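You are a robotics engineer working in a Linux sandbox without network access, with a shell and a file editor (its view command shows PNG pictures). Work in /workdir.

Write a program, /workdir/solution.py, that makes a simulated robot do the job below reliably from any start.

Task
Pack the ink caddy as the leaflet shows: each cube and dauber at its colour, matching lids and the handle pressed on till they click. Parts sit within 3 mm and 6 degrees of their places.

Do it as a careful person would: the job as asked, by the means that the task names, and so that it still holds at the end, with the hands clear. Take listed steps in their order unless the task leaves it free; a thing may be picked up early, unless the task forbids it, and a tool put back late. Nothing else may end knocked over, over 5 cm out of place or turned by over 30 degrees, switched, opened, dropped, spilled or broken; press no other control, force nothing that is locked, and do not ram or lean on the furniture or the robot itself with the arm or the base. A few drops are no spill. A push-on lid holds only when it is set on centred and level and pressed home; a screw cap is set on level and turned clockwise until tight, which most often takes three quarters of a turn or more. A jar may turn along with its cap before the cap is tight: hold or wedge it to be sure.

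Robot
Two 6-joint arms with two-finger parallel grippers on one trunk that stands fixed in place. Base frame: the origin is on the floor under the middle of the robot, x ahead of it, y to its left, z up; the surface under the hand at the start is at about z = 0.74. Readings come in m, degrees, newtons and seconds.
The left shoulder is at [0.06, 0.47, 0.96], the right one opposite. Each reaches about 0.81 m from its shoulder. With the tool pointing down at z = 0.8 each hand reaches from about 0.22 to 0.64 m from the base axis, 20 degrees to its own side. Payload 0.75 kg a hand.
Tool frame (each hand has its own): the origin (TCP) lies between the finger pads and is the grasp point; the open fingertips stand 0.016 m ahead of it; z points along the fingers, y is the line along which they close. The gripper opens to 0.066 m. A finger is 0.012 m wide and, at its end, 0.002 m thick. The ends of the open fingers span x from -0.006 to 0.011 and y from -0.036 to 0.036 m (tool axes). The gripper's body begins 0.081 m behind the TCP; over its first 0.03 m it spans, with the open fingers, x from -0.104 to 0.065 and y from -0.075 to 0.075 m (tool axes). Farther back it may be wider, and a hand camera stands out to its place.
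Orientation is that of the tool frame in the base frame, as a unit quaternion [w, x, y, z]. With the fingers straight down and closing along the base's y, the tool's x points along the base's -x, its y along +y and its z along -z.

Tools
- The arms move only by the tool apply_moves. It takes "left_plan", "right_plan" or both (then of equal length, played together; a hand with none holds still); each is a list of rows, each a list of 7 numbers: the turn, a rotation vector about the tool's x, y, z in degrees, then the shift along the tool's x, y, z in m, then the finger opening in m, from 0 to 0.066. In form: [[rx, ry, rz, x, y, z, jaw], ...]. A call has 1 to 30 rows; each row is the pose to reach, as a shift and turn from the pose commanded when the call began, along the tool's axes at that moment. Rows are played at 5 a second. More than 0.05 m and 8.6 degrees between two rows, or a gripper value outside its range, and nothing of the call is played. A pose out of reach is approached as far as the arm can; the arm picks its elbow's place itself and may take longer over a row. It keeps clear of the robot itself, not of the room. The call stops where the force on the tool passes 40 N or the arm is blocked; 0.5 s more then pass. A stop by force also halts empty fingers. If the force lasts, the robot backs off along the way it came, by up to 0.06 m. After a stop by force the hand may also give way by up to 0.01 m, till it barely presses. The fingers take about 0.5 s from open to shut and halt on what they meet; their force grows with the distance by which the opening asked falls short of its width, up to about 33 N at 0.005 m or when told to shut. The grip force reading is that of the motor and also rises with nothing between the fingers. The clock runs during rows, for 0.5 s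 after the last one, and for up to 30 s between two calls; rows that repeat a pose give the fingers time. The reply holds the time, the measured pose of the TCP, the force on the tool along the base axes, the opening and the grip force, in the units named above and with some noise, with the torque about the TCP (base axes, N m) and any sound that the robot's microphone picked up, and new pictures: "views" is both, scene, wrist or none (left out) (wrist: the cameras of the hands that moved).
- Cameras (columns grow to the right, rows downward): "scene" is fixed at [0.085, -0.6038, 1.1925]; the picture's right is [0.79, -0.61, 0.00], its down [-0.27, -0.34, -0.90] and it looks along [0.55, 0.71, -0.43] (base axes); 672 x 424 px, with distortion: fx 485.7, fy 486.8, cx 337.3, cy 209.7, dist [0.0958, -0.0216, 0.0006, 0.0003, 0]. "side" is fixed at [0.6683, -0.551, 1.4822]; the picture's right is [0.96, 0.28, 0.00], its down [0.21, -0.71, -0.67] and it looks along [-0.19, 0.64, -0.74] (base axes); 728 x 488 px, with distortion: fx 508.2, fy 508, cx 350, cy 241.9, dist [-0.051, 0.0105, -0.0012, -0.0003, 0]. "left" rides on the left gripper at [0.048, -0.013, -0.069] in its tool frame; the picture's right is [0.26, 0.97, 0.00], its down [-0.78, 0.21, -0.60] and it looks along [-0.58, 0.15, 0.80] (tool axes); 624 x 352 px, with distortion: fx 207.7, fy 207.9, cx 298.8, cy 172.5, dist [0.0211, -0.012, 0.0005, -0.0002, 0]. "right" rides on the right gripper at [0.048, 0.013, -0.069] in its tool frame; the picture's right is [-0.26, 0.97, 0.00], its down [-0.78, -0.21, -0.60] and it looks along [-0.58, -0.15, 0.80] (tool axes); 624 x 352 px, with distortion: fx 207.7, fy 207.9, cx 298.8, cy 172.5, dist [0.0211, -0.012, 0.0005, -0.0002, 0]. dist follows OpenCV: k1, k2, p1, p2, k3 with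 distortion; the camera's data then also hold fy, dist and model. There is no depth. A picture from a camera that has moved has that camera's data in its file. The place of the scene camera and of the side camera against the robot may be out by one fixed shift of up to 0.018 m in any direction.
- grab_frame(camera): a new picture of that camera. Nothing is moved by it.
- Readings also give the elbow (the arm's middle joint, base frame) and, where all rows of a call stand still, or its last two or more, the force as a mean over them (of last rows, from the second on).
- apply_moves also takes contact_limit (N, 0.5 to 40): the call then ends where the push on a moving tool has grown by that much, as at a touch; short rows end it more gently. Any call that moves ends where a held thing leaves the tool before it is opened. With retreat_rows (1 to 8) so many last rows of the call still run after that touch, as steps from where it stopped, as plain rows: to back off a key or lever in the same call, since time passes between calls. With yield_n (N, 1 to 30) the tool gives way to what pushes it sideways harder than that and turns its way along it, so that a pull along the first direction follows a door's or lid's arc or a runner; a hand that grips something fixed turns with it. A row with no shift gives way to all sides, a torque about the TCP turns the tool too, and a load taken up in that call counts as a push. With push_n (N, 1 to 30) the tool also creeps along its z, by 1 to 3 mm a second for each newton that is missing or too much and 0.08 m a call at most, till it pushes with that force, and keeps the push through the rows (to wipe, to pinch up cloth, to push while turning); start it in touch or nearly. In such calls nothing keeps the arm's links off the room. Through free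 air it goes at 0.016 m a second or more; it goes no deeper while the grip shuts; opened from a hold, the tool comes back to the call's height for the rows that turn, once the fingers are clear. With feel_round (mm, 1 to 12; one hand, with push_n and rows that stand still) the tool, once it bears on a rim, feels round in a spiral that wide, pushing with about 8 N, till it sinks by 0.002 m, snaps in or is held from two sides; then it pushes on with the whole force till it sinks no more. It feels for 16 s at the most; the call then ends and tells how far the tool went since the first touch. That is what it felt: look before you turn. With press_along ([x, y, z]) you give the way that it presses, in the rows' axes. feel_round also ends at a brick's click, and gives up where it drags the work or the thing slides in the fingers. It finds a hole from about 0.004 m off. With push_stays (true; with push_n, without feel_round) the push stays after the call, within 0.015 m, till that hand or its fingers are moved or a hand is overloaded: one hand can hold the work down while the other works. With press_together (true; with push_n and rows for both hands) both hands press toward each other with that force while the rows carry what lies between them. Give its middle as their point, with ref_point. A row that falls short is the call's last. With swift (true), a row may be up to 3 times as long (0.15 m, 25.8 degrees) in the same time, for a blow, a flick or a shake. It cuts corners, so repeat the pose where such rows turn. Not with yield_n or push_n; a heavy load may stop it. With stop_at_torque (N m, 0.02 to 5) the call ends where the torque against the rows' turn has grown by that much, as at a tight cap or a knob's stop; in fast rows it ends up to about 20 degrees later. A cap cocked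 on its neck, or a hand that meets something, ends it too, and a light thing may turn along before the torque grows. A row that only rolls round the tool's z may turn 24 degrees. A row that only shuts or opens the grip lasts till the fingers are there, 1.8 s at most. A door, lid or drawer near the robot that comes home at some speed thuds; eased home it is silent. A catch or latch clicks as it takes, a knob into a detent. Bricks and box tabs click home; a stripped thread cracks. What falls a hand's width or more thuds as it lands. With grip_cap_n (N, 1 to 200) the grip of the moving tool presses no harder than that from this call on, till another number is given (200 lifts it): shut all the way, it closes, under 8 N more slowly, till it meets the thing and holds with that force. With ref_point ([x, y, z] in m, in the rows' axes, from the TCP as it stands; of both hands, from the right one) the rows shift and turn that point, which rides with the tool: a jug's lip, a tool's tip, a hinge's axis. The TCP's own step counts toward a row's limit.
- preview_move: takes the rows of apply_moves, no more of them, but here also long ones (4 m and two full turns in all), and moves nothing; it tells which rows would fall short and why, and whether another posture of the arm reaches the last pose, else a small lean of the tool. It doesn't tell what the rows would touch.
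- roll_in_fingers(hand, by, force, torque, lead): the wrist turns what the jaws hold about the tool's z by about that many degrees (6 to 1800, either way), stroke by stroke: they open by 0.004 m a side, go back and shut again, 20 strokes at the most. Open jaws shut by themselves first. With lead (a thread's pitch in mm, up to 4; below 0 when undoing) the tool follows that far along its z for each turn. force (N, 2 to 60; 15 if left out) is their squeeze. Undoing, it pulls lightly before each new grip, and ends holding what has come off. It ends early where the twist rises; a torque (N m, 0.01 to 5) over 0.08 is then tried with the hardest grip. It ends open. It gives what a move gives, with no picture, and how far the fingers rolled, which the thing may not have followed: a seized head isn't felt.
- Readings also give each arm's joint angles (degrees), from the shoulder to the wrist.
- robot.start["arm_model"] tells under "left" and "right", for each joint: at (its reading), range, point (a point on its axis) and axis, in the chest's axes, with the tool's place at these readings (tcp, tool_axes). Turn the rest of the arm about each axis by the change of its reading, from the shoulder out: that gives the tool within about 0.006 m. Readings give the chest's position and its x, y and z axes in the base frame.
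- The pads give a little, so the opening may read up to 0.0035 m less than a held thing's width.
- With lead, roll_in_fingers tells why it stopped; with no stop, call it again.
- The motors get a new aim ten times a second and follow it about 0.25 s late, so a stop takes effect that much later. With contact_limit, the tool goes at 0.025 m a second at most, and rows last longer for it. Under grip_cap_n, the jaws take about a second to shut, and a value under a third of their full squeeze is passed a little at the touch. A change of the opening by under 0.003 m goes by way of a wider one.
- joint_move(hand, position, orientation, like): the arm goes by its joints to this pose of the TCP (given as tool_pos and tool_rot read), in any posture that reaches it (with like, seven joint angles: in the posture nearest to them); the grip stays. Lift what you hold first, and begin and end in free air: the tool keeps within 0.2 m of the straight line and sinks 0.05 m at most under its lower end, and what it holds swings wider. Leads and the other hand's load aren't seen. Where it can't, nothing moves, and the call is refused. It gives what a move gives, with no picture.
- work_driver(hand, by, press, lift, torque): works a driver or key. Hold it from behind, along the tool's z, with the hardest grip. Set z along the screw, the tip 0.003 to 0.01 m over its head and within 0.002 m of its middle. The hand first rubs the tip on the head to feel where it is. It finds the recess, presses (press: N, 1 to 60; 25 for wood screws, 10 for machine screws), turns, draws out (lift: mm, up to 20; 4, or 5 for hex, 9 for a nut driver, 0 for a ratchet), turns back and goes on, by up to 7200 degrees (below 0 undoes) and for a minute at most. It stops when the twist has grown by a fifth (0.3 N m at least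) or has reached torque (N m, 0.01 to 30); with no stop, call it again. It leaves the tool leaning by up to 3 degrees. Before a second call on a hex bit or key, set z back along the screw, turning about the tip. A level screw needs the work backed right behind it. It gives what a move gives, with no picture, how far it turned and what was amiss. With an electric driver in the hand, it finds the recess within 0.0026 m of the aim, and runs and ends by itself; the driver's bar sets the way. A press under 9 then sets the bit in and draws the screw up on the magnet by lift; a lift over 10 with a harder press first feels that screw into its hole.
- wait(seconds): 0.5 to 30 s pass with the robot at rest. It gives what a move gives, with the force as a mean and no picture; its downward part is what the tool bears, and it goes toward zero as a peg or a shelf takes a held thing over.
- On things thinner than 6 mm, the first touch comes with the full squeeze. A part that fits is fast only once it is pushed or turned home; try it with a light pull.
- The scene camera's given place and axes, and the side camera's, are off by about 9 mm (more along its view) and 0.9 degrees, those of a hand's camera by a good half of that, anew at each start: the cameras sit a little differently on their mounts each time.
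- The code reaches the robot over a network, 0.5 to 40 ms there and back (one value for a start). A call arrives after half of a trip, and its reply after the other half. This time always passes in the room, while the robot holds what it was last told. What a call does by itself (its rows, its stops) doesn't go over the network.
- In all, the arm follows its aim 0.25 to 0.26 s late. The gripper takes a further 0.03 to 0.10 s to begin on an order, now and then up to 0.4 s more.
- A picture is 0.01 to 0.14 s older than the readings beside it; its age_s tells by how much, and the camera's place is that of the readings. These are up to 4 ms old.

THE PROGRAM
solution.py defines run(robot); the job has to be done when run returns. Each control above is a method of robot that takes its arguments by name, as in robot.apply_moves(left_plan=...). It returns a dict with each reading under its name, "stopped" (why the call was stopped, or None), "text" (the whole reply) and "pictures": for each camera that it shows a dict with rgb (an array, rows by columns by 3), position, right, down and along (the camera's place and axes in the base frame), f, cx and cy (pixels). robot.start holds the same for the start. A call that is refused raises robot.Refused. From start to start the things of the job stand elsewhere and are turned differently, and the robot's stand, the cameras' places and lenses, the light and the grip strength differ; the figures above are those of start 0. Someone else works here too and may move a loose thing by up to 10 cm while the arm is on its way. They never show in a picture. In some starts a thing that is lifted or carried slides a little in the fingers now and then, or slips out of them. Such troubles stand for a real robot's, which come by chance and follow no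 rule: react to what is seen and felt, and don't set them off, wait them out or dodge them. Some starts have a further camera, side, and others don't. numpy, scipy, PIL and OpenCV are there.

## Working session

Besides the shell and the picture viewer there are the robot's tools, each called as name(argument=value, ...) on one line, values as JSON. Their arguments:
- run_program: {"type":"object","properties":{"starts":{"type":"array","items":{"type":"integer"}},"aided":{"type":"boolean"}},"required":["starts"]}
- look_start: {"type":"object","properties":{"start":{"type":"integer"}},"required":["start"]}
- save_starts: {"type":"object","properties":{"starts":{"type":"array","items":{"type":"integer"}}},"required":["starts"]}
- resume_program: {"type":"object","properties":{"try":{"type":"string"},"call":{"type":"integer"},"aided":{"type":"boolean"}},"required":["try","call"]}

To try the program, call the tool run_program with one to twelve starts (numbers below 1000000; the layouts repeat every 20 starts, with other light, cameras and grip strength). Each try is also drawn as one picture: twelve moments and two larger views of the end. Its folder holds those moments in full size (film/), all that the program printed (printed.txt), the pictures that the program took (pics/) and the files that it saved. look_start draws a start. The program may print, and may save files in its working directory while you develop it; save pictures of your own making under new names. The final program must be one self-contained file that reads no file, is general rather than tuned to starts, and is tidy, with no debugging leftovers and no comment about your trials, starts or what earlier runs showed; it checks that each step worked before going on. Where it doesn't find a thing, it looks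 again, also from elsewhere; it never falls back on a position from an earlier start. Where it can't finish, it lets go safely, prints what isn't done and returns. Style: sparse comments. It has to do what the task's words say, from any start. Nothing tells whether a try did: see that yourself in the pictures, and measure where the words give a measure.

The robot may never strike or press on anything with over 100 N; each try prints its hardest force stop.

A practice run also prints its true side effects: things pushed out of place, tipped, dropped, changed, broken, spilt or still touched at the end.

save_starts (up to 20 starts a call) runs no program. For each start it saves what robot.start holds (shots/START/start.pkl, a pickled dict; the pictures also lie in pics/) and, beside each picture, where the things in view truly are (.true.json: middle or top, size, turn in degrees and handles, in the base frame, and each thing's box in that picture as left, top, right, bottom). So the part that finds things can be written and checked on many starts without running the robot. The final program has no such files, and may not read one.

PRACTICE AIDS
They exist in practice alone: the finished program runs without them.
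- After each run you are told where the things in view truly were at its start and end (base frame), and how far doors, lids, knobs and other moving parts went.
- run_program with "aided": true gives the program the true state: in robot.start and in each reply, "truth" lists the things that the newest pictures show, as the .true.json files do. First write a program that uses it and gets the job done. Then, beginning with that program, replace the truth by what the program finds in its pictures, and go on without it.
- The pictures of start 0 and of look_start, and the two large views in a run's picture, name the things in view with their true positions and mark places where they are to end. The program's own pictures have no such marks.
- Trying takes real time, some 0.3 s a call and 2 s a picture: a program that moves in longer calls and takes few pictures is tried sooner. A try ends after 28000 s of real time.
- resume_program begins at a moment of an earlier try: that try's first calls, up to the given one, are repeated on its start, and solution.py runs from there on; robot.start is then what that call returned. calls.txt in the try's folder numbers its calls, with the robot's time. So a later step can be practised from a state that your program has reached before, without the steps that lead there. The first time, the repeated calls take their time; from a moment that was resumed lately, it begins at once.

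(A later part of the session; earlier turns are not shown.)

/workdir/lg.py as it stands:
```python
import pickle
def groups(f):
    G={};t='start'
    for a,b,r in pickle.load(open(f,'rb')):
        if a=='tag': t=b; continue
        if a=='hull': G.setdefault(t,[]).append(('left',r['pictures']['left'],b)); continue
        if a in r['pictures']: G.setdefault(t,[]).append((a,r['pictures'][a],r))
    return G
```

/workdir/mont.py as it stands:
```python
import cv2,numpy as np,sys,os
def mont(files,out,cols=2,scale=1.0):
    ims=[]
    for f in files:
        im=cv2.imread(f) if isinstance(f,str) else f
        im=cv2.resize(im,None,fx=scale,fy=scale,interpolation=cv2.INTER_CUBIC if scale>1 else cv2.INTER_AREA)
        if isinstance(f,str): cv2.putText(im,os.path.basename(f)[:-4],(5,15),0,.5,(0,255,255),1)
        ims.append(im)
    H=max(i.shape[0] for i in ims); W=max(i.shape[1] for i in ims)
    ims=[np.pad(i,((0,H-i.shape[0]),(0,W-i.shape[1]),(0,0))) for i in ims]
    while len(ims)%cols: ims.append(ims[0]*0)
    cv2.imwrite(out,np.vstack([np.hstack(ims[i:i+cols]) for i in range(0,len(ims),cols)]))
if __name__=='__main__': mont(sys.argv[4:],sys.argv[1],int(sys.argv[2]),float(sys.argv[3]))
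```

```bash
cd /workdir; cat src/g_arm.py src/h_scene.py
```

```text
# ---------------------------------------------------------------- arm control

class Setback(Exception):
    """A step did not work; the robot withdraws and tries again."""


class CaddyLost(Setback):
    """The caddy has to be sought again."""


STIFFNESS = np.array([155, 265, 260, 70, 40, 10])


def lead(q, sense):
    """How far past these angles the joints are told to go, against weight and friction, when moving in this sense."""
    lower = np.sin(q[1] + q[2])
    weight = -np.array([0, 1.17 * np.sin(q[1] + BEND) + 0.78 * lower, 0.41 * lower, 0, 0, 0])
    return rad(weight + sense * np.array([0.14, 0.38 - 0.56 * weight[1], 0.42, 0.18, 0.2, 0.15]))


def eased(count):
    s = np.arange(1, count + 1) / count
    return s * s * (3 - 2 * s)


def between(A, B, share):
    return frame(A[:3, :3] @ turn(share * turn_of(A[:3, :3].T @ B[:3, :3])), A[:3, 3] + share * (B - A)[:3, 3])


def arc(hand, start, end):
    """A path on which the joints turn evenly."""
    poses = [forward(hand, start + share * (end - start)) for share in np.linspace(0, 1, 9)]
    distance, angle = np.max([apart(A, B) for A, B in zip(poses, poses[1:])], 0)
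    return [start + share * (end - start) for share in eased(int(12 * max(distance / 0.032, angle / 7)) + 2)]


class Arm:
    """One arm, driven in calibrated coordinates. Its soft joints are told to go past their aims."""

    def __init__(self, robot, hand, calibration):
        self.robot, self.hand, self.calibration = robot, hand, calibration
        self.jaw, self.clicks = OPEN, 0
        self.load = self.hold = self.pitch = None
        self.read(robot.start)
        self.synchronise()

    def read(self, reply):
        self.q = joints_read(self.hand, reply)
        self.reply, self.opening = reply, reply[f"{self.hand}_width"]
        self.clicks += str(reply.get("heard")).count("snap") - str(reply.get("heard")).count("pop")

    def synchronise(self):
        """Makes the commanded pose known, which all rows refer to."""
        self.command = self.q + lead(self.q, 0)
        T = forward(self.hand, self.command)
        x, y, z, w = Rotation.from_matrix(T[:3, :3]).as_quat()
        try:
            self.read(self.robot.joint_move(hand=self.hand, position=T[:3, 3].tolist(), orientation=[w, x, y, z],
                                            like=list(self.reply[f"{self.hand}_joint angles"])))
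        except self.robot.Refused:
            self.command = self.q
        self.aim, self.sense, self.bias, self.force = self.q, np.zeros(6), np.zeros(6), np.zeros(3)

    @property
    def pose(self):
        return self.calibration.tool(self.hand, self.q)

    @property
    def target(self):
        return self.calibration.tool(self.hand, self.aim)

    def joints_for(self, T):
        return self.calibration.joints(self.hand, T)

    def outline(self):
        """Points on the gripper and its load, in the tool's frame."""
        load = [apply(self.hold, self.load.hull)] if self.load else []
        return np.vstack([gripper(max(self.jaw, self.opening)), *load])

    def send(self, commands):
        back = inv(forward(self.hand, self.command))
        steps = [twist_of(back @ forward(self.hand, command)) for command in commands]
        rows = np.array([[*deg(step[:3]), *step[3:], self.jaw] for step in steps]).tolist()
        self.read(self.robot.apply_moves(**{f"{self.hand}_plan": rows}, views="none"))
        self.command, stopped = commands[-1], self.reply["stopped"]
        if stopped:
            self.synchronise()
            raise Setback(f"the {self.hand} arm was stopped: {stopped}")

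    def give(self, q, force):
        """The joints' deflection when the fingertips push with this force."""
        T, J = forward(self.hand, q), jacobian(self.hand, q)
        push = T[:3, :3].T @ force
        return J.T @ np.r_[np.cross(TIP, push), push] / STIFFNESS

    def play(self, path, forces=None):
        """Follows a path of joint angles, in free air or pushing with these forces."""
        commands, last = [], self.aim
        for k, q in enumerate(path):
            going = abs(q - last) > rad(0.05)
            self.sense, last = np.where(going, np.sign(q - last), self.sense), np.where(going, q, last)
            commands.append(q + lead(q, self.sense) + self.bias + (0 if forces is None else self.give(q, forces[k])))
        commands.append(commands[-1])
        for k in range(0, len(commands), 30):
            self.send(commands[k:k + 30])
        self.aim, self.force = path[-1], np.zeros(3) if forces is None else forces[-1]
        if forces is None:
            self.bias, self.aim = self.bias + 0.6 * (self.aim - self.q), self.q

    def line(self, A, B, step=0.02):
        """A straight path, with rows of at most this length."""
        distance, angle = apart(A, B)
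        return [self.joints_for(between(A, B, share)) for share in eased(int(1.5 * max(distance / step, angle / 5)) + 1)]

    def slide(self, T, step=0.02):
        self.play(self.line(self.target, T, step))

    def settle(self, T):
        for _ in range(4):
            self.slide(T, 0.01)
            if norm((self.pose - T)[:2, 3]) < 0.6 * MM:
                break

    def work(self, stages, step=2 * MM):
        """Moves the tool slowly, in touch with something, through stages that each give a pose and a force."""
        path, forces = [], []
        for (A, a), (B, b) in zip([(self.target, self.force), *stages], stages):
            distance, angle = apart(A, B)
            count = int(max(distance / step, angle / 1.5, norm(b - a) / 5)) + 1
            shares = np.minimum(np.arange(1, count + 2) / count, 1)
            path += [self.joints_for(between(A, B, s)) for s in shares]
            forces += [a + s * (b - a) for s in shares]
        self.play(path, forces)

    def relax(self):
        self.work([(self.pose, 0 * Z)], 5 * MM)

    def grip(self, opening):
        self.jaw = opening
        self.send([self.command] * 2)

    def picture(self):
        return View(self.robot.grab_frame(camera=self.hand)["pictures"][self.hand], self.hand, self.q, self.opening)

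    def look(self):
        view = self.picture()
        self.calibration.place(view)
        hide_fingers(view, self.calibration.mounts[self.hand])
        return view


# ---------------------------------------------------------------- what is where

JITTER = np.r_[np.zeros((1, 6)), np.random.default_rng(0).normal(size=(120, 6))]
HALO = unit(np.array([way for way in itertools.product((-1, -0.4, 0.4, 1), repeat=3) if max(map(abs, way)) == 1]))
HALO /= abs(HALO).max(1, keepdims=True)
WORKTOP, STAND = Box(shift(0.5, 0, TABLE - 0.05), (0.6, 0.9, 0.05)), Box(shift(0, 0, 0.8), (0.168, 0.7, 0.035))
FOUND, SURE = 0.17, 0.3


def top_of(boxes, points, grow=0.0):
    """Height of the highest of these upright boxes at each point, or of the table."""
    height = np.full(points.shape[:-1], TABLE)
    for box in boxes:
        inside = abs((points - box.pose[:3, 3]) @ box.pose[:3, :2]) < box.half[:2] + grow
        height = np.maximum(height, (inside[..., 0] & inside[..., 1]) * (box.pose[2, 3] + box.half[2]))
    return height


def better(*finds):
    return max(finds, key=lambda find: find[1])


class Scene:
    """Where everything was last seen."""

    def __init__(self):
        self.mats, self.handle = both_mats(), Handle()
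        self.cubes, self.lids, self.daubers = ([kind(colour) for colour in HUES] for kind in (Cube, Lid, Dauber))
        self.steps = [self.cubes, self.lids, self.daubers, [self.handle]]
        self.parts = sum(self.steps, [])
        self.caddy = self.leaflet = None

    def floors(self):
        return [mat.felt.placed(mat.pose) for mat in self.mats.values() if mat.pose is not None]

    def holders(self):
        holders = [box.placed(mat.pose) for mat in self.mats.values() if mat.pose is not None for box in mat.holders]
        return holders + [box.placed(self.caddy) for box in CADDY_BOXES if self.caddy is not None]

    def things(self, but=None):
        return [box for part in self.parts if not part.lost and part is not but for box in part.solids(part.pose)]

    def obstacles(self, but=None):
        leaflet = [] if self.leaflet is None else [LEAFLET.placed(self.leaflet)]
        return [STAND, *leaflet, *self.holders(), *self.things(but)]

    def assign(self, slots):
        self.handle.place = shift(z=DECK)
        for cube, lid, dauber in zip(self.cubes, self.lids, self.daubers):
            slot = slots[cube.colour]
            cube.place, lid.place = shift(*pocket(slot)), shift(*pocket(slot, POCKET_FLOOR + 13.2 * MM))
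            dauber.place = shift(*hole(slot, DECK))

    def put_caddy(self, pose):
        self.caddy = flat(*pose[:2, 3], yaw_of(pose))
        for part in self.parts:
            if part.packed:
                part.pose = self.caddy @ part.place

    def follow_caddy(self, view, screens=()):
        """The caddy's pose as this view has it."""
        fit = fit_pose([view], caddy_edges, self.caddy, spread(1.5, 4), (8, 6, 4, 3, 2, 2), [*self.screens(None, self.caddy), *screens])
        if fit.share < 0.5 or fit.count < 40:
            raise CaddyLost("the caddy is not where it was")
        self.put_caddy(fit.pose)
        return fit.pose

    def likeness(self, part, poses, views):
        """How well the colours in the views agree with the part at each pose, from 0 to 1, and how much of it is in view."""
        halo = apply(part.painted.pose, HALO * (part.painted.half + 3.5 * MM))
        groups = [(spots[:, :3], spots[:, 3:], shade or part.shade) for shade, spots in part.skin.items()]
        score, shown = 1, []
        for spots, normals, shade in groups + [(halo, None, part.shade)]:
            points = apply(poses, spots)
            bare = 1 if normals is None else points[..., 2] > top_of(self.holders(), points, -2 * MM) - MM
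            agreed = weights = seen = np.zeros(len(poses))
            for view in views:
                pixels = view.project(points)
                free = sample(view.free, pixels) > 0.99
                if not free.any():
                    continue
                eye = (view.pose[:3, 3] - poses[:, None, :3, 3]) @ poses[:, :3, :3]
                value = sample(view.shade(shade), pixels)
                if normals is None:
                    value, facing = 1 - value, ~part.painted.hides(2 * spots - eye, eye, 2.5 * MM)
                else:
                    facing = np.maximum((unit(eye - spots) * normals) @ np.ones(3) - 0.15, 0)
                weight, nearness = facing * bare * free, (0.15 / norm(eye[:, 0], axis=1)) ** 2
                seen = np.maximum(seen, weight.sum(1) / (facing.sum(1) + 1e-6))
                agreed, weights = agreed + nearness * (weight * value).sum(1), weights + nearness * weight.sum(1)
            score = score * ((agreed + 0.1) / (weights + 0.2)) ** (2 if normals is None else 1)
            shown.append(seen)
        return score, shown[0]

    def resting(self, part, turns, view, pixel):
        """Poses with these turns in which the part rests on something and its paint shows at the pixel."""
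        centre, levels = part.painted.pose[:3, 3], TABLE + np.array([[0], [MAT], [DECK], [SPINE]])
        hull = apply(frame(turns), part.hull - centre)
        lowest = hull[np.arange(len(turns)), hull[..., 2].argmin(1)]
        middles = view.on_plane(pixel, levels - lowest[:, 2])
        caddy = [box.placed(self.caddy) for box in CADDY_BOXES]
        floor, top = top_of(self.floors(), middles + lowest, -6 * MM), top_of(self.floors() + caddy, middles + lowest, 6 * MM)
        poses = frame(turns, middles - turns @ centre)[(floor < levels + 2 * MM) & (top > levels - 2 * MM)]
        return poses[self.possible(part, poses)]

    def possible(self, part, poses):
        """No part is inside another, and only an upright one can stand inside a holder."""
        core = apply(poses, np.outer([0.15, 0.5, 0.85], part.height * Z))
        free = (poses[:, 2, 2] > 0.9) | (np.min([box.distance(core) for box in self.holders()], (0, 2)) > MM)
        for box in self.things(part):
            free &= box.distance(core[:, 1]) > -MM
        return free

    def screens(self, part, pose):
        """The boxes that may hide some of a thing."""
        boxes = self.things(part) + (self.holders() if part else [])
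        return [box for box in boxes if box.distance(pose[:3, 3]) < (0.08 if part else 0.15)]

    def refit(self, part, guess, views):
        """Fits a guessed pose to the colours and then to the edges; a level part stays level. Gives the pose and how good it is."""
        pose, level, centre = guess, abs(guess[2, 2]) > 0.999, part.painted.pose[:3, 3]
        for scale in (1, 0.5, 0.25):
            steps = JITTER * scale * spread([0, 0, 6] if level else [5, 5, 6], [3.5, 3.5, 0]) * part.looseness
            turns = Rotation.from_rotvec(steps[:, :3]).as_matrix() @ pose[:3, :3]
            poses = frame(turns, apply(pose, centre) + steps[:, 3:] - turns @ centre)
            pose = poses[(self.likeness(part, poses, views)[0] - 0.003 * norm(JITTER, axis=1)).argmax()]
        sigma = spread([0.5, 0.5, 8], [3, 3, 1.5]) if level else spread(8, 3)
        fit = fit_pose(views, part.edges, pose, sigma, (4, 3, 2, 2), self.screens(part, pose))
        score = self.likeness(part, fit.pose[None], views)[0][0] * self.possible(part, fit.pose[None])[0]
        return part.like(fit.pose, guess), score * (0.3 + 0.7 * fit.share) * (1 if level else 0.85)

    def shown(self, part, pose, view):
        return self.likeness(part, pose[None], [view])[1][0] > 0.5

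    def find(self, part, views, around=(0, 0, 0), within=np.inf):
        """Searches the views for the part, or only so near to a spot. Gives the best pose and how good it is."""
        patches, twins = [], [box for twin in self.parts if twin is not part and twin.colour == part.colour and not twin.lost
                              for box in twin.solids(twin.pose)]
        for view, shade in itertools.product(views, {part.colour, part.shade}):
            for pixel, area in view.patches(shade):
                spot, eye = view.on_plane(pixel, TABLE + 0.02), view.pose[:3, 3]
                size = np.sqrt(area) * norm(spot - eye) / view.focal[0] / part.width
                printed = LEAFLET.placed(self.leaflet @ shift(0.02)).hides(view.on_plane(pixel, TABLE + 0.04), eye)
                taken = any(box.hides(view.on_plane(pixel, TABLE), eye) for box in twins)
                if 0.3 < size < 3 and norm(spot - eye) < 0.45 and norm((spot - around)[:2]) < within and not (printed or taken):
                    patches.append((view, pixel))
        best = (None, 0)
        for turns in part.attitudes:
            guesses = []
            for view, pixel in patches:
                poses = self.resting(part, turns, view, pixel)
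                if len(poses):
                    guesses += list(poses[np.argsort(-self.likeness(part, poses, [view])[0])[:2]])
            scores = self.likeness(part, np.array(guesses), views)[0] if guesses else []
            for score, guess in sorted(zip(scores, guesses), key=lambda pair: -pair[0])[:2]:
                if score > max(0.4 * best[1], 0.03):
                    close = sorted(views, key=lambda view: norm((view.pose - guess)[:3, 3]) - self.shown(part, guess, view))
                    best = better(best, self.refit(part, guess, close[:3]))
        return best

    def update(self, view, focus):
        """Follows a part and the loose parts around it."""
        spot = focus.middle
        for part in self.parts:
            if part.packed or part.lost or norm(part.middle - spot) > 0.18:
                continue
            near = norm(part.middle - spot) < 0.09 and self.shown(part, part.pose, view)
            pose, score = self.refit(part, part.pose, [view]) if near else (None, 0)
            if part is not self.handle and (part is focus or score < SURE):
                pose, score = better((pose, score), self.find(part, [view], spot, 0.14 if part is focus else 0.08))
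            if score > (FOUND if part is focus else SURE):
                part.pose = part.like(pose, part.pose)
            elif part is focus:
                part.lost = True
```

```bash
cd /workdir; cat src/i_plan.py src/j_job.py
```

```text
# ---------------------------------------------------------------- planning

REGRASP, BERTH = 6, 0.325


def gaps(boxes, points):
    """The distance of each box from each set of points."""
    low, high = points.min((0, 1)), points.max((0, 1))
    rows = [box.distance(points).min(1) for box in boxes if box.distance((low + high) / 2) < norm(high - low) / 2 + 0.02]
    return np.array([np.ones(len(points)), *rows])


def trail(caddy, hook, pull):
    """The caddy's poses as a point of it is pulled along the table."""
    poses = [caddy]
    for step in [pull / 12] * 12:
        arm = poses[-1][:3, :3] @ hook * [1, 1, 0]
        R = rz(np.cross(arm, step)[2] / (0.07 ** 2 + arm @ arm))
        poses.append(frame(R @ poses[-1][:3, :3], poses[-1][:3, 3] + step + arm - R @ arm))
    return np.array(poses)


class Move:
    """One hand takes a part from a pose to another, or to its place."""

    def __init__(self, hand, pitch, opening, source, target, packs):
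        self.hand, self.pitch, self.opening = hand, pitch, opening
        self.source, self.target, self.packs = source, target, packs


class Planner:
    """Chooses poses by their cost, which is infinite where an arm doesn't reach or the gripper would touch something."""

    def __init__(self, scene, calibration):
        self.scene, self.calibration = scene, calibration

    def strain(self, hand, tools):
        q = self.calibration.joints(hand, np.array([tools, moved(tools, 0.06 * Z)]))
        slack = deg(np.minimum(q - LOWEST, HIGHEST - q)).min((0, -1))
        return np.where(slack > 0, 2 * np.exp(-abs(slack) / 6) + 0.15 * q[0, ..., 5] ** 2, np.inf)

    def crowding(self, tools, opening, but=None):
        points = apply(tools, gripper(opening))
        sweep = np.concatenate([points + rise * upward(tools)[:, None] for rise in (0, 0.02, 0.05)], 1)
        below, beside = gaps([WORKTOP, *self.scene.floors()], points), gaps(self.scene.obstacles(but), sweep)
        cost = 1.5 * np.exp(-abs(below) / (3 * MM)).sum(0) + 3 * np.exp(-abs(beside) / (4 * MM)).sum(0)
        return np.where(np.minimum(below.min(0), beside.min(0)) > 0, cost, np.inf)

    def costs(self, part, poses, opening, most_roll=5):
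        """The cost of each grasp, by the part's pose, the hand, the pitch and the side that is taken."""
        tools = poses[:, None, None] @ part.spins @ part.grasps[:, None]
        lean, roll = deg(np.arctan2(-tools[..., 2, 0], -tools[..., 2, 2])), deg(np.arcsin(abs(tools[..., 2, 1]).clip(0, 1)))
        worth = (abs(lean) < 56) & (roll < most_roll)
        tools, cost = tools[worth], ((lean[worth] - 12) / 25) ** 2 + (roll[worth] / 14) ** 2
        cost = cost + np.array([self.strain(hand, tools) for hand in SIDE])
        reached = np.isfinite(cost).any(0)
        if reached.any():
            cost[:, reached] += self.crowding(tools[reached], opening, part)
        costs = np.full((2, *worth.shape), np.inf)
        costs[:, worth] = cost
        return costs.swapaxes(0, 1)

    def rests(self, part, opening, avoid=()):
        """Poses of the part at a few clear spots of the table, and their costs."""
        grid = np.stack(np.meshgrid(np.arange(0.26, 0.6, 0.02), np.arange(-0.44, 0.45, 0.02), TABLE), -1).reshape(-1, 3)
        room = np.min([box.distance(grid) for box in [*self.scene.floors(), *self.scene.obstacles(part), *avoid]], 0)
        spots = [grid[(np.minimum(room, 0.08) - 0.2 * norm(grid[:, :2] - anchor, axis=1) + (room > 0.04)).argmax()]
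                 for anchor in ((0.34, 0.3), (0.34, -0.3), (0.5, 0))]
        poses = [part.rests(spot) for spot in spots]
        return np.concatenate(poses), np.concatenate([self.costs(part, group, opening) for group in poses])

    def plan(self, part, avoid=None):
        """The first move of the cheapest way to the part's place; or, with boxes to avoid, a move to a clear spot."""
        goal = self.scene.caddy @ part.place
        last = self.costs(part, goal[None], part.width + 9 * MM)
        last[:, :, (PITCHES < part.pitches[0]) | (PITCHES > part.pitches[1])] = np.inf
        for opening in part.width + np.array([13, 6]) * MM:
            first = self.costs(part, part.pose[None], opening, 32)[0]
            poses, costs, onward = goal[None], last, np.zeros(1)
            if avoid is not None:
                poses, costs = self.rests(part, opening, avoid)
                onward = REGRASP * (poses[:, 2, 2] < 0.5)
            elif not (first.min(-1) + last.min(-1)).min() < REGRASP + first.min() + last.min():
                poses, costs = (np.concatenate(pair) for pair in zip((poses, costs), self.rests(part, opening)))
                between_poses = (costs.min(-1)[:, None] + costs.min(-1)).min((2, 3)) + REGRASP
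                onward = np.r_[0, np.full(len(poses) - 1, np.inf)]
                for _ in range(3):
                    onward = np.minimum(onward, (between_poses + onward).min(1))
            total = first.min(-1) + costs.min(-1) + onward[:, None, None]
            k, hand, pitch = np.unravel_index(total.argmin(), total.shape)
            if np.isfinite(total.min()):
                source, target = (part.spins[cost[hand, pitch].argmin()] for cost in (first, costs[k]))
                return Move(list(SIDE)[hand], pitch, opening, part.pose @ source, poses[k] @ target, avoid is None and k == 0)
        return None

    def rest_for(self, part, hand, pitch):
        """Where a hand can put down the part it holds."""
        poses, costs = self.rests(part, part.width + 13 * MM)
        costs = costs[:, list(SIDE).index(hand), pitch]
        k, side = np.unravel_index(costs.argmin(), costs.shape)
        return poses[k] @ part.spins[side]

    def vantage(self, spot, distance, swerve=0, hands=tuple(SIDE)):
        """The hand and the tool pose that look down on a spot most easily."""
        leans, options = np.arange(0, 46, 5), []
        for hand in hands:
            tools = pointing(spot, bearing(hand, spot) + swerve, leans) @ shift(0.01, 0, -distance)
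            costs = self.strain(hand, tools) + self.crowding(tools, OPEN) + (leans / 20) ** 2
            options += [(cost, hand, tool) for cost, tool in zip(costs, tools)]
        cost, hand, tool = min(options, key=lambda option: option[0])
        if not np.isfinite(cost):
            raise Setback("no arm can look there")
        return hand, tool

    def lookout(self, hand, holder):
        """A pose from which a hand sees both legs of the handle while the other hand, at this pose, sets it in."""
        headings = np.arange(-180, 180, 10)
        tools = pointing(apply(self.scene.caddy, 0.045 * Z), headings, 40) @ shift(0.02, 0, -0.16)
        other = Box(holder @ shift(-0.02, 0, -0.15), (0.09, 0.08, 0.1))
        costs = self.strain(hand, tools) + self.crowding(tools, OPEN) + 4 * np.cos(rad(headings) - yaw_of(self.scene.caddy)) ** 2
        costs += 5 * np.exp(-gaps([other], apply(tools, gripper(OPEN))).min(0) / 0.012)
        costs += 10 * (SIDE[hand] * np.sin(rad(headings)) > 0.2)
        return tools[costs.argmin()]

    def haul(self):
        """The hole by which to draw the caddy into both arms' reach, the pull, and the poses that it passes."""
        scene, options = self.scene, []
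        rim = apply(shift(z=5 * MM), square_edges(np.zeros(3), 0.104, 0.086, DARK, 9)[:, :3])
        taken = [dauber.place[:2, 3] for dauber in scene.daubers if dauber.packed]
        for hook, y in itertools.product(map(hole, SLOTS), np.arange(-0.03, 0.031, 0.015)):
            if not any(norm(hook[:2] - place) < MM for place in taken):
                pull = np.array([BERTH, y, TABLE]) - scene.caddy[:3, 3]
                poses = trail(scene.caddy, hook, pull)
                points = apply(poses[1:], rim)
                loose = [box for part in scene.parts if not (part.lost or part.packed) for box in part.solids(part.pose)]
                cost = abs(poses[-1, 1, 3]) / 0.02 + apart(poses[0], poses[-1])[1] / 15 - poses[0, :3, :3] @ hook @ unit(pull) / 0.05
                cost += 6 * np.exp(-gaps(scene.floors(), points).min() / 0.006) + 2 * (gaps(loose, points).min(1) < 0.012).sum()
                options.append((cost, hook, pull, poses))
        return min(options, key=lambda option: option[0])[1:]

    def hooking(self, spot, pull):
        """The hand, heading and lean with which the fingertips get from a spot to the end of a pull."""
        leans, options = np.arange(10, 41, 2.5), []
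        for hand, swerve in itertools.product(SIDE, (0, 15, -15)):
            heading = bearing(hand, spot) + swerve
            ends = [pointing(end, heading, leans) @ shift(*-TIP) for end in (spot, spot + pull)]
            costs = self.strain(hand, ends[0]) + self.strain(hand, ends[1]) + (leans / 15) ** 2 + abs(heading) / 60
            costs += self.crowding(moved(ends[0], 0.008 * Z), 0)
            options += [(cost, hand, heading, lean) for cost, lean in zip(costs, leans)]
        return min(options)[1:]


# ---------------------------------------------------------------- the job

SURVEY = {"right": [(0.58, -0.15), (0.56, -0.36), (0.45, -0.36), (0.45, -0.15), (0.32, -0.13), (0.32, -0.36)],
          "left": [(0.32, 0.18), (0.48, 0.2), (0.65, 0.23), (0.67, 0.43), (0.49, 0.43), (0.34, 0.42)]}
NUDGES = np.array([(0, 0), (0, 0), (1.5, 0), (-1.5, 0), (0, 1.5), (0, -1.5)]) * MM
MOST_MOVES = 12


def parking(hand):
    return pointing((0.33, 0.4 * SIDE[hand], 0.98))


def centred(hold):
    """The pads centre a part and turn it square to them."""
    z = unit(hold[:3, 2] * [1, 0, 1])
    return frame(np.c_[np.cross(Y, z), Y, z], hold[:3, 3] * [1, 0, 1])


class Job:
    def __init__(self, robot):
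        self.calibration, self.scene = Calibration(), Scene()
        self.planner = Planner(self.scene, self.calibration)
        self.arms = {hand: Arm(robot, hand, self.calibration) for hand in SIDE}
        self.marks, self.caddy_known, self.arm = itertools.count(), False, None

    # getting about

    def travel(self, arm, T):
        """Goes to a pose, as low as it can while keeping well clear of everything."""
        outline, obstacles, start = arm.outline(), self.scene.obstacles(), arm.target
        for height in TABLE + np.arange(0.075, 0.25, 0.015):
            ends = [moved(A, max(0, height - apply(A, outline)[:, 2].min()) * Z) for A in (start, T)]
            path = arc(arm.hand, *arm.joints_for(np.array(ends)))
            points = apply(np.array([self.calibration.tool(arm.hand, q) for q in path]), outline)
            if points[..., 2].min() > TABLE + 0.065 and gaps(obstacles, points).min() > 0.014:
                break
        arm.play(arm.line(start, ends[0]) + path + arm.line(ends[1], T))

    def park(self, arm):
        if apart(arm.pose, parking(arm.hand))[0] > 0.05:
            self.travel(arm, parking(arm.hand))

    def use(self, hand):
        """Gives an arm to work with, once the other is out of its way."""
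        for arm in self.arms.values():
            if arm.hand != hand:
                self.park(arm)
        self.arm = self.arms[hand]
        return self.arm

    def behold(self, spot, distance, swerve=0, hands=tuple(SIDE)):
        hand, tool = self.planner.vantage(np.array([*spot[:2], TABLE + 0.01]), distance, swerve, hands)
        arm = self.use(hand)
        arm.jaw = OPEN
        self.travel(arm, tool)
        return arm.look()

    # looking

    def learn_mount(self, arm):
        best = Fit(None)
        for heading in (0, 30, -30, 60):
            arm.play(arc(arm.hand, arm.aim, arm.joints_for(parking(arm.hand) @ frame(rz(rad(heading))))))
            best = max(best, fit_fingers(arm.picture(), arm.hand), key=lambda fit: fit.share)
            if best.share > 0.8:
                break
        if best.share < 0.4:
            raise Setback(f"the {arm.hand} camera doesn't show the fingers")
        self.calibration.add_fingers(arm.hand, best)

    def sight_caddy(self, hand, mark, guess, stations):
        """Looks at the caddy from these distances and sides, and notes what is seen for the calibration."""
        views = []
        for distance, swerve in stations:
            view, fit = self.behold(guess[:3, 3], distance, swerve * SIDE[hand], [hand]), Fit(None)
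            if self.scene.caddy is not None:
                fit = fit_pose([view], caddy_edges, guess, spread(3, 10), (10, 8, 6, 4, 3, 2, 2), self.scene.screens(None, guess))
            if fit.share < 0.7:
                fit = max(fit, seek_caddy(view, guess), key=lambda fit: fit.count)
            if fit.share > 0.55 and fit.count > 80:
                self.calibration.add_sighting(mark, view, fit)
                self.calibration.whites.setdefault(hand, caddy_white(view, fit.pose))
                self.scene.put_caddy(fit.pose)
                guess, views = self.scene.caddy, views + [view]
                if len(views) == 2:
                    return views
        raise CaddyLost("the caddy is not to be seen")

    def locate_caddy(self, guess):
        """Finds the caddy with both hands, calibrates them on it and reads its colours."""
        mark, views = next(self.marks), []
        for hand in sorted(SIDE, key=lambda hand: self.arms[hand] is not self.arm):
            views += self.sight_caddy(hand, mark, guess, [(0.18, 30), (0.12, -20), (0.22, 0), (0.15, 10), (0.26, -30)])
            guess = self.scene.caddy
        self.recalibrate(views)
        self.scene.put_caddy(self.calibration.pose_of(mark))
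        self.scene.assign(read_slots(views, self.scene.caddy))
        self.caddy_known = True
        return mark, views

    def recalibrate(self, views):
        self.calibration.solve()
        for view in views:
            self.calibration.place(view)

    def survey(self):
        scene = self.scene
        for arm in self.arms.values():
            self.learn_mount(arm)
        mark, views = self.locate_caddy(flat(0.5, 0.02))
        for hand in sorted(SIDE, key=lambda hand: self.arms[hand] is not self.arm):
            views += [self.behold(spot, 0.18, 15 * SIDE[hand], [hand]) for spot in SURVEY[hand]]
        for hand, mat in scene.mats.items():
            mat.pose = seek_mat(views, hand)
            for view in views:
                fit = fit_pose([view], mat.edges, mat.pose, spread(1, 6), (10, 8, 6, 4, 3, 2, 2))
                if fit.share > 0.6 and fit.count > 40:
                    self.calibration.add_sighting(hand, view, fit)
        self.recalibrate(views)
        scene.put_caddy(self.calibration.pose_of(mark))
        scene.leaflet = seek_leaflet(views)
        for hand, mat in scene.mats.items():
            if hand in self.calibration.places:
                mat.pose = self.calibration.pose_of(hand)
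        scene.handle.pose, scene.handle.lost = scene.mats["right"].pose @ frame(rz(np.pi / 2), (67.8 * MM, 0, MAT)), False
        for part in scene.parts[:-1]:
            pose, score = scene.find(part, views)
            if score > FOUND:
                part.pose, part.lost = pose, False

    def search(self, part):
        """Looks for a part, first from two sides where it was last, then all over the table."""
        spots, views = [*SURVEY["left"], (0.52, 0.03), (0.33, 0), *SURVEY["right"]], []
        if part.pose is not None:
            spots = [part.middle] * 2 + sorted(spots, key=lambda spot: norm(part.middle[:2] - spot))
        for spot, swerve in zip(spots, itertools.cycle((-25, 25))):
            views.append(self.behold(spot, 0.15, swerve))
            pose, score = self.scene.find(part, views[-2:])
            if part.pose is not None and self.scene.shown(part, part.pose, views[-1]):
                pose, score = better((pose, score), self.scene.refit(part, part.pose, views[-2:]))
            if score > (SURE if len(views) == 1 else FOUND):
                part.pose, part.lost = pose, False
                return
        raise Setback("it is not to be seen")

    # handling

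    def pick(self, arm, part, move):
        scene, grasp = self.scene, part.grasps[move.pitch]
        part.pose, arm.jaw = move.source, move.opening
        tool = part.pose @ grasp
        self.travel(arm, moved(tool, 0.065 * unit(upward(tool) - tool[:3, 2])))
        scene.update(arm.look(), part)
        tool, (distance, angle) = part.pose @ grasp, apart(part.pose, move.source)
        blocked = gaps(scene.things(part), apply(tool[None], gripper(arm.jaw))).min() < 0
        if part.lost or distance > 0.012 or angle > 12 or blocked:
            raise Setback("things are not as they were last seen")
        arm.slide(moved(tool, 0.02 * upward(tool)))
        pose, score = scene.refit(part, part.pose, [arm.look()])
        if score < 0.6 * FOUND or apart(pose, part.pose)[0] > 0.008:
            raise Setback("it has moved")
        part.pose, tool = pose, pose @ grasp
        arm.slide(moved(tool, 0.016 * upward(tool)))
        arm.work([(tool, 0 * Z)], 5 * MM)
        if apart(arm.pose, tool)[0] > 4 * MM:
            raise Setback("the fingers don't get round it")
        hold = centred(inv(arm.pose) @ part.pose)
        arm.grip(0)
        if abs(arm.opening + 1.5 * MM - part.width) > 3 * MM:
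            arm.grip(move.opening)
            raise Setback("the fingers missed it")
        arm.load, arm.hold, arm.pitch, part.lost = part, hold, move.pitch, True
        arm.slide(moved(arm.pose, 0.025 * upward(tool)), 0.008)

    def check_hold(self, arm, view, tool):
        """Measures how the part sits in the fingers, which this view has at the given pose."""
        part = arm.load
        if abs(arm.opening + 1.5 * MM - part.width) > 4 * MM:
            raise Setback("it has slipped")
        expected = tool @ arm.hold
        fit = fit_pose([view], part.edges, expected, spread([1.5, 3, 1.5], [2, 0.7, 2]), (6, 4, 3, 2, 2))
        if fit.share > 0.4:
            arm.hold = inv(tool) @ fit.pose

    def release(self, arm, opening):
        part = arm.load
        arm.relax()
        part.pose, part.lost, arm.load = arm.pose @ arm.hold, False, None
        arm.grip(opening)
        arm.slide(moved(arm.pose, 0.045 * Z), 0.015)

    def put_down(self, arm, target):
        self.travel(arm, moved(target, 0.015 * Z) @ inv(arm.hold))
        self.check_hold(arm, arm.look(), arm.pose)
        arm.slide(moved(target, 0.008 * Z) @ inv(arm.hold))
        arm.work([(moved(target, -MM * Z) @ inv(arm.hold), -2 * Z)])
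        part = arm.load
        self.release(arm, part.width + 13 * MM)
        part.pose = target

    def insert(self, arm, part, place, observer):
        """Sets the part into its place, trying a little to each side where it doesn't go in."""
        scene, hover = self.scene, moved(place, (part.depth + 0.012) * Z)
        self.travel(arm, scene.caddy @ hover @ inv(arm.hold))
        for nudge in NUDGES:
            for _ in range(3):
                if observer:
                    view = observer.look()
                    seen = scene.follow_caddy(view, part.solids(arm.pose @ arm.hold))
                view_own = arm.look()
                caddy = scene.follow_caddy(view_own, part.solids(arm.pose @ arm.hold))
                if observer:
                    self.check_hold(arm, view, seen @ inv(caddy) @ arm.pose)
                else:
                    self.check_hold(arm, view_own, arm.pose)
                distance, angle = apart(arm.pose @ arm.hold, caddy @ hover)
                if distance < 5 * MM and angle < 4:
                    break
                arm.slide(caddy @ hover @ inv(arm.hold))
            goal, arm.clicks = caddy @ place @ shift(*nudge), 0
            corner = np.sign(apply(inv(goal), shoulder(arm.hand))) * [1, 1, 0]
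            stages = [(goal @ pose @ inv(arm.hold), goal[:3, :3] @ force) for pose, force in part.way_in(corner)]
            arm.settle(stages[0][0])
            arm.work(stages[1:2])
            if (inv(goal) @ arm.pose @ arm.hold)[2, 3] < part.depth - 2 * MM or part.depth < 8 * MM:
                arm.work(stages[2:])
                if arm.clicks > 0 if part.clicks else (inv(goal) @ arm.pose @ arm.hold)[2, 3] < 2.5 * MM:
                    return
            arm.relax()
            arm.slide(caddy @ hover @ inv(arm.hold), 0.008)
        raise Setback("it doesn't go in")

    def seated(self, part, view):
        """Whether the view shows the part in its place; where it shows it nearby, that is noted."""
        goal = self.scene.follow_caddy(view) @ part.place
        fit = fit_pose([view], part.edges, goal, spread(4, 2.5), (5, 4, 3, 2, 2), self.scene.screens(part, goal))
        distance, angle = apart(goal, fit.pose)
        return self.scene.likeness(part, fit.pose[None], [view])[0][0] > 0.2 and distance < 3 * MM and angle < 6

    def transfer(self, part, move):
        arm, observer = self.use(move.hand), None
        place = inv(self.scene.caddy) @ move.target
        self.pick(arm, part, move)
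        if not move.packs:
            return self.put_down(arm, move.target)
        if part is self.scene.handle:
            observer = next(other for other in self.arms.values() if other is not arm)
            observer.jaw = OPEN
            self.travel(observer, self.planner.lookout(observer.hand, move.target @ inv(arm.hold)))
        self.insert(arm, part, place, observer)
        self.release(arm, part.width + 9 * MM)
        if not self.seated(part, (observer or arm).look()):
            part.lost = True
            raise Setback("it doesn't sit in its place")
        part.packed = True

    def draw_caddy(self):
        """Hooks the shut fingers into one of the caddy's holes and pulls it closer."""
        scene = self.scene
        hook, pull, poses = self.planner.haul()
        lane = [CADDY_BOXES[0].placed(pose) for pose in poses[2:]]
        for part in scene.parts:
            if not (part.lost or part.packed) and min(box.distance(apply(part.pose, part.hull)).min() for box in lane) < 0.012:
                move = self.planner.plan(part, lane)
                if move:
                    return self.transfer(part, move)
        hand, heading, lean = self.planner.hooking(apply(scene.caddy, hook), pull)
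        arm = self.use(hand)
        arm.jaw = 0

        def hooked(caddy, height):
            return pointing(apply(caddy, hook + height * Z), heading, lean) @ shift(*-TIP)
        self.travel(arm, hooked(scene.caddy, 0.025))
        caddy = scene.follow_caddy(arm.look())
        arm.settle(hooked(caddy, 3 * MM))
        self.caddy_known, start = False, hooked(caddy, -6 * MM)
        arm.work([(start, -6 * Z)])
        drawing = 17 * unit(pull) - 7 * Z
        arm.work([(start, drawing), (moved(start, pull), drawing)], 6 * MM)
        arm.relax()
        scene.put_caddy(moved(poses[-1], (arm.pose - moved(start, pull))[:3, 3]))
        arm.slide(moved(arm.pose, 0.04 * Z), 0.01)

    def advance(self, part):
        """Does the next thing that is needed to get a part packed."""
        scene = self.scene
        if not self.caddy_known:
            self.locate_caddy(scene.caddy)
        if norm(scene.caddy[:2, 3] - (BERTH, 0)) > 0.045:
            return self.draw_caddy()
        if part.lost:
            self.search(part)
        move = self.planner.plan(part)
        if move:
            return self.transfer(part, move)
        loose = [other for other in scene.parts[:-1] if not (other.lost or other.packed or other is part)]
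        for other in sorted(loose, key=lambda other: norm(other.middle - part.middle))[:2]:
            move = norm(other.middle - part.middle) < 0.09 and self.planner.plan(other, part.solids(part.pose))
            if move:
                return self.transfer(other, move)
        part.lost = True
        raise Setback("no way to take it")

    def withdraw(self):
        """Backs off after a setback, and puts down what is still held."""
        arm = self.arm
        arm.relax()
        if arm.load and arm.opening < 0.5 * arm.load.width:
            arm.load.pose, arm.load = arm.pose @ arm.hold, None
        arm.slide(moved(arm.pose, 0.035 * upward(arm.pose)), 0.01)
        if arm.load:
            self.put_down(arm, self.planner.rest_for(arm.load, arm.hand, arm.pitch))

    def pack(self):
        self.survey()
        for step in self.scene.steps:
            while not all(part.packed for part in step):
                part = min((part for part in step if not part.packed), key=lambda part: part.moves // 4)
                if part.moves == MOST_MOVES:
                    return
                part.moves += 1
                try:
                    self.advance(part)
                except Setback as setback:
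                    print(f"{part}: {setback}")
                    self.caddy_known &= not isinstance(setback, CaddyLost)
                    self.withdraw()


def run(robot):
    job = Job(robot)
    try:
        job.pack()
        job.park(job.arm)
        job.use(job.arm.hand)
    except Setback as setback:
        print(f"Stopped: {setback}")
    left = [str(part) for part in job.scene.parts if not part.packed]
    print("Not packed: " + ", ".join(left) if left else "The caddy is packed.")
```

```bash
cd /workdir; cat dv.py ed.py; ls runs; sed -n 120,200p runs/022_start20/log.txt | cut -c1-220
```

```text
import glob,pickle,time,sys,json
exec(''.join(open(f).read() for f in sorted(glob.glob('/workdir/src/*.py'))))
from mont import mont
from lg import groups
np.set_printoptions(precision=2,suppress=True,linewidth=170)
def toolpose(r,h):
    w,x,y,z=r[h+'_tool_rot']; return frame(Rotation.from_quat([x,y,z,w]).as_matrix(),r[h+'_tool_pos'])
def mkview(h,pic,r):
    T=toolpose(r,h); v=View(pic,h,inverse(h,T),r[h+'_width']); v.tool=T; v.pose=T@nominal_mount(h); v.hand=h; return v
def darkmask(v):
    d=(v.rgb.max(2)<62).astype(np.uint8); d=cv2.morphologyEx(d,cv2.MORPH_OPEN,np.ones((5,5)))
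    n,l=cv2.connectedComponents(d); m=np.isin(l,[k for k in np.unique(l[-3:]) if k]); v.free*=1-cv2.dilate(m.astype(np.uint8),np.ones((7,7)))
def draw(v,items,scale=2,crop=None,gamma=1):
    im=cv2.resize((255*(np.clip(v.rgb,0,255)/255)**gamma).astype(np.uint8)[:,:,::-1],None,fx=scale,fy=scale,interpolation=cv2.INTER_CUBIC)
    for model,T in items:
        e=model(apply(inv(T),v.pose[:3,3]))
        if not len(e): continue
        seen,n,found,st=match_edges(v,inv(v.pose)@T,e,2); at=v.project(apply(T,e[:,:3]))
        for p,s,f,k in zip(at,seen,found,st):
            c=(255,0,255) if not s else (0,255,0) if k>0 and norm(f-p)<.8 else (0,0,255)
            if abs(p).max()<2000: cv2.circle(im,tuple((((p+.5)*scale-.5)*16).astype(int)),16,c,-1,cv2.LINE_AA,4)
    if crop is not None: im=im[max(0,int(crop[0]*scale)):int(crop[1]*scale),max(0,int(crop[2]*scale)):int(crop[3]*scale)]
    return im.copy()
def calibrate(fingers,groups_,verbose=True):
    C=Calibration()
    for g in fingers: C.add_fingers(g[0],fit_fingers(mkview(*g),g[0]))
    for grp in groups_:
      cad=None
      for g in grp:
        v=mkview(*g); C.place(v); hide_fingers(v,C.mounts[v.hand]); t=time.time()
        f=Fit(None) if cad is None else fit_pose([v],caddy_edges,cad,spread(3,10),(10,8,6,4,3,2,2))
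        if f.share<.7:
            f=seek_caddy(v)
            if cad is not None and abs(wrap(yaw_of(f.pose)-yaw_of(cad)))>1.5: f=fit_pose([v],caddy_edges,f.pose@frame(rz(np.pi)),spread(4,15),(2,2))
        if f.share<.7 or f.count<50: print('skip',f.share); continue
        if cad is None: C.add_place(f.pose)
        else:
            if verbose: print(v.hand,'pred err',twist_of(inv(cad)@f.pose)*[57,57,57,1e3,1e3,1e3],round(f.share,2),round(f.count),end=' ')
        cad=C.add_sighting(v,f)
        if verbose: print(cad[:2,3]*1e3,deg(C.offsets[v.hand]),round(time.time()-t,2))
    return C,cad
def loadview(f):
    d,Ts=pickle.load(open(f,'rb')); v=View.__new__(View); v.__dict__.update(d); return v,Ts
def load(f):
    out=[]
    with open(f,'rb') as h:
        while True:
            try: out.append(pickle.load(h))
            except EOFError: return out
def show(T): return f"{T[:3,3]*1e3} {deg(turn_of(T[:3,:3]))}"
def around(v,p,r=45):
    x,y=v.project(np.array([p]))[0]; return (y-r,y+r,x-r,x+r)
def sub(f,a,b):
    f='/workdir/'+f; s=open(f).read(); assert s.count(a)==1,(f,a,s.count(a)); open(f,'w').write(s.replace(a,b))
def between(f,a,b,new):
    f='/workdir/'+f; s=open(f).read(); assert s.count(a)==1,(f,a,s.count(a)); i=s.index(a); j=s.index(b,i+len(a)) if b else len(s); open(f,'w').write(s[:i]+new+s[j:])
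002_start0
003_start0
004_start0
005_start7
006_start7
007_start0
008_start0
008_start12
008_start7
009_start0
010_start0
011_start0
012_start0
013_start0
014_start0
015_start0
016_start0
017_start0
018_start0
019_start20
019_start21
019_start22
019_start23
019_start24
019_start25
019_start26
019_start27
019_start28
019_start29
020_start30
020_start31
020_start32
020_start33
020_start34
020_start35
020_start36
020_start37
020_start38
020_start39
021_start37
022_start20
022_start23
022_start35
 163  348.6    57   SETBACK things are not as they were last seen
 165  352.1    57 advance purple cube 2
 165  352.1    58   move purple cube left pitch 0.0 open 46 from [407.2 462.  757.4] tilt 8 lean 8 PACK lean 0
 167  357.6    58     update  [-1.9 -6.2 -0.6][-24.9   7.3  -1. ] err [0.3 1.3 0.7] tilt 23/23 []
 167  357.6    58   SETBACK things are not as they were last seen
 169  361.0    58 advance purple cube 3
 169  361.0    58   move purple cube left pitch 0.0 open 46 from [408.3 460.3 755.7] tilt 23 lean 23 PACK lean 0
 171  367.1    59     update  [-4.9 -0.6 -4.8][-0.8 22.8 -1.1] err [ 0.7  0.1 -4.8] tilt 0/23 []
 171  367.1    59   SETBACK things are not as they were last seen
 173  370.6    59 advance purple cube 4
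 173  370.6    59   move purple cube left pitch 0.0 open 46 from [408.7 459.1 750.2] tilt 0 lean 0 PACK lean 0
 175  373.3    59     update  [-7.   1.3  9.5][ 2.7 23.7  1.4] err [-0.5  3.   3.8] tilt 24/23 ['purple cube moved 9']
 175  373.3    59   SETBACK things are not as they were last seen
 177  377.0    59 advance purple cube 5
 177  377.0    59   move purple cube left pitch 15.0 open 46 from [407.5 462.  758.8] tilt 24 lean -9 PACK lean 15
 179  378.9    60     update  [-1.6 -0.5  0.3][-0.6  7.8 -0.6] err [-0.9  2.9  4.1] tilt 31/23 []
 181  380.9    60     close 0.40 [-1.7  0.6  1. ][4.7 1.4 7.7] err [-1.5  3.3  5.6] tilt 34/23
 183  384.2    60     work miss [-1.   0.6 -1.3] [1.4, -0.6, 2.4]
 184  385.3    60     gripped 0.032
 188  396.6    60     fit follow_caddy 0.87 44 [0.8 0.6 0. ][ 0.4  0.3 -0. ]
 188  396.6    60     fit check_hold 0.29 10 [-0.1  0.1  0.8][-0.1 -0.4 -0. ]
 189  398.1    60     settled [0.5 0.3 1. ]
 190  399.9    60     work [-2.2  1.  10.6][5.  4.9 0.3] [0.1, 5.7, 16.8]
 191  403.3    60     work [ 2.2 -0.   8. ][ 0.2 -0.4  0.1] [-6.9, 16.0, 22.8]
 194  406.0    61     fit follow_caddy 0.88 40 [-0.4 -0.1 -0. ][ 0.4  0.3 -0.1]
 194  406.0    61   SETBACK the caddy is not where it was
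 199  424.4    63     fit check_hold 0.27 9 [0.9 0.1 1.9][ 0.2 -0.  -0.2]
 201  427.5    63     work miss [ 1.7 -0.2  7.7] [-12.8, 9.2, 29.5]
 204  431.7    64 advance purple cube 6
 206  436.5    64     fit sight_caddy 0.91 185 [-0.9 -0.3 -0.7][ 0.1 -0.2 -0.1]
 208  440.2    64     fit sight_caddy 0.90 150 [-0.2 -0.  -0.4][-0.   0.1 -0. ]
 211  452.7    64     fit sight_caddy 0.92 188 [-0.3  0.4  1.8][-0.1 -0.1  0. ]
 213  456.4    64     fit sight_caddy 0.96 184 [-0.5  0.5  2.1][-0.1  0.2  0.1]
 213  456.4    68   solve 27 rms [0.3 0.3 0.2 0.9 1.1 1.5] max [0.7 0.9 0.5 3.1 3.7 4.9]
 213  456.4    68   caddy [299.1  30.9 740. ][  0.    0.  -87.6] {'name': 'weighted ink caddy', 'centre': [0.295, 0.031, 0.756], 'size': [0.2, 0.164, 0.032], 'yaw': -88.0, 'tilt': 0, 'foot_top_z': [0.74, 0.772]}
 213  456.4    68   move purple cube left pitch 0.0 open 46 from [340. 300. 750.] tilt 0 lean 0 PACK lean 0
 216  471.6    69     update  [ 2.  18.8  0.4][-0.   0.  -4.7] err [ 2.3 -0.3  0.4] tilt 0/0 ['purple cube moved 19']
 216  471.6    69   SETBACK things are not as they were last seen
 218  475.1    69 advance purple cube 7
 218  475.1    69   move purple cube left pitch 0.0 open 46 from [357.3 307.7 750.4] tilt 0 lean -0 PACK lean 0
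 220  477.1    70     update  [-7.5 -0.2 10.7][-1.3 16.6 -1.1] err [ 0.3  3.9 10.7] tilt 17/0 ['purple cube moved 11']
 220  477.1    70   SETBACK things are not as they were last seen
 222  480.6    70 advance purple cube 8
 222  480.6    70   move purple cube left pitch 15.0 open 46 from [355.3 311.9 760.7] tilt 17 lean -2 PACK lean 15
 224  482.6    70     update  [ 1.1 -0.2 -2.2][-1.   7.5 -0.5] err [0.9 2.3 7.8] tilt 24/0 []
 226  484.7    71     close 0.46 [-3.7  1.1 -0.1][ 2.1  8.4 -1.3] err [0.7 4.5 8.5] tilt 32/0
 228  488.0    71     work miss [ 0.2  0.1 -0.3] [1.0, -0.9, 2.2]
 229  489.1    71     gripped 0.0268
 230  490.2    71   SETBACK the fingers missed it
 232  493.3    71 advance purple cube 9
 232  493.3    71   move purple cube left pitch 15.0 open 46 from [355.7 312.5 758.5] tilt 32 lean -17 PACK lean 15
 234  495.2    71     update  [ 3.3 -0.5  2.3][-2.  -9.4  1.4] err [1.5 2.1 9.4] tilt 23/0 []
 236  497.1    71     close 0.58 [-2.5  0.4  0.4][ 0.3  5.5 -1.1] err [ 1.3  3.4 10.3] tilt 29/0
 238  500.2    71     work miss [-0.5  0.1 -0.4] [1.8, 0.0, 1.8]
 239  501.4    71     gripped 0.0259
 240  502.3    71   SETBACK the fingers missed it
 242  505.4    71 advance purple cube 10
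 242  505.4    72   move purple cube left pitch 15.0 open 46 from [356.3 311.4 760.3] tilt 29 lean -14 PACK lean 15
 244  507.3    72     update  [-0.4  0.4  1.3][ 3.5  1.9 -2.6] err [ 1.4  2.9 11.5] tilt 30/0 []
 246  509.3    72     close 0.55 [-1.2 -0.5  0.3][-2.7  4.5  2.6] err [ 1.3  3.1 11.9] tilt 35/0
 248  512.3    72     work miss [-0.4  0.3  0.4] [1.1, -0.1, 2.3]
 249  513.5    72     gripped 0.0001
 250  514.8    72   SETBACK the fingers missed it
 252  517.9    72 advance purple cube 11
 252  517.9    72   move purple cube left pitch 22.5 open 46 from [356.3 311.1 761.9] tilt 35 lean -12 PACK lean 23
 254  520.0    73     update  [  5.  -17.   -1.7][  7.3 -14.7   5.5] err [3.6 3.2 9.3] tilt 21/0 ['purple cube moved 19']
 254  520.0    73   SETBACK things are not as they were last seen
 256  523.5    73 advance purple cube 12
 256  523.5    73   move purple cube left pitch 15.0 open 46 from [339.6 303.2 759.3] tilt 21 lean -5 PACK lean 15
 258  525.6    73     update  [-5.  -4.3 -4.2][-5.4 15.  -2.8] err [-0.7  5.4  5.4] tilt 35/0 ['purple cube moved 6']
 258  525.6    73   SETBACK things are not as they were last seen
 261  533.7    73 end
```

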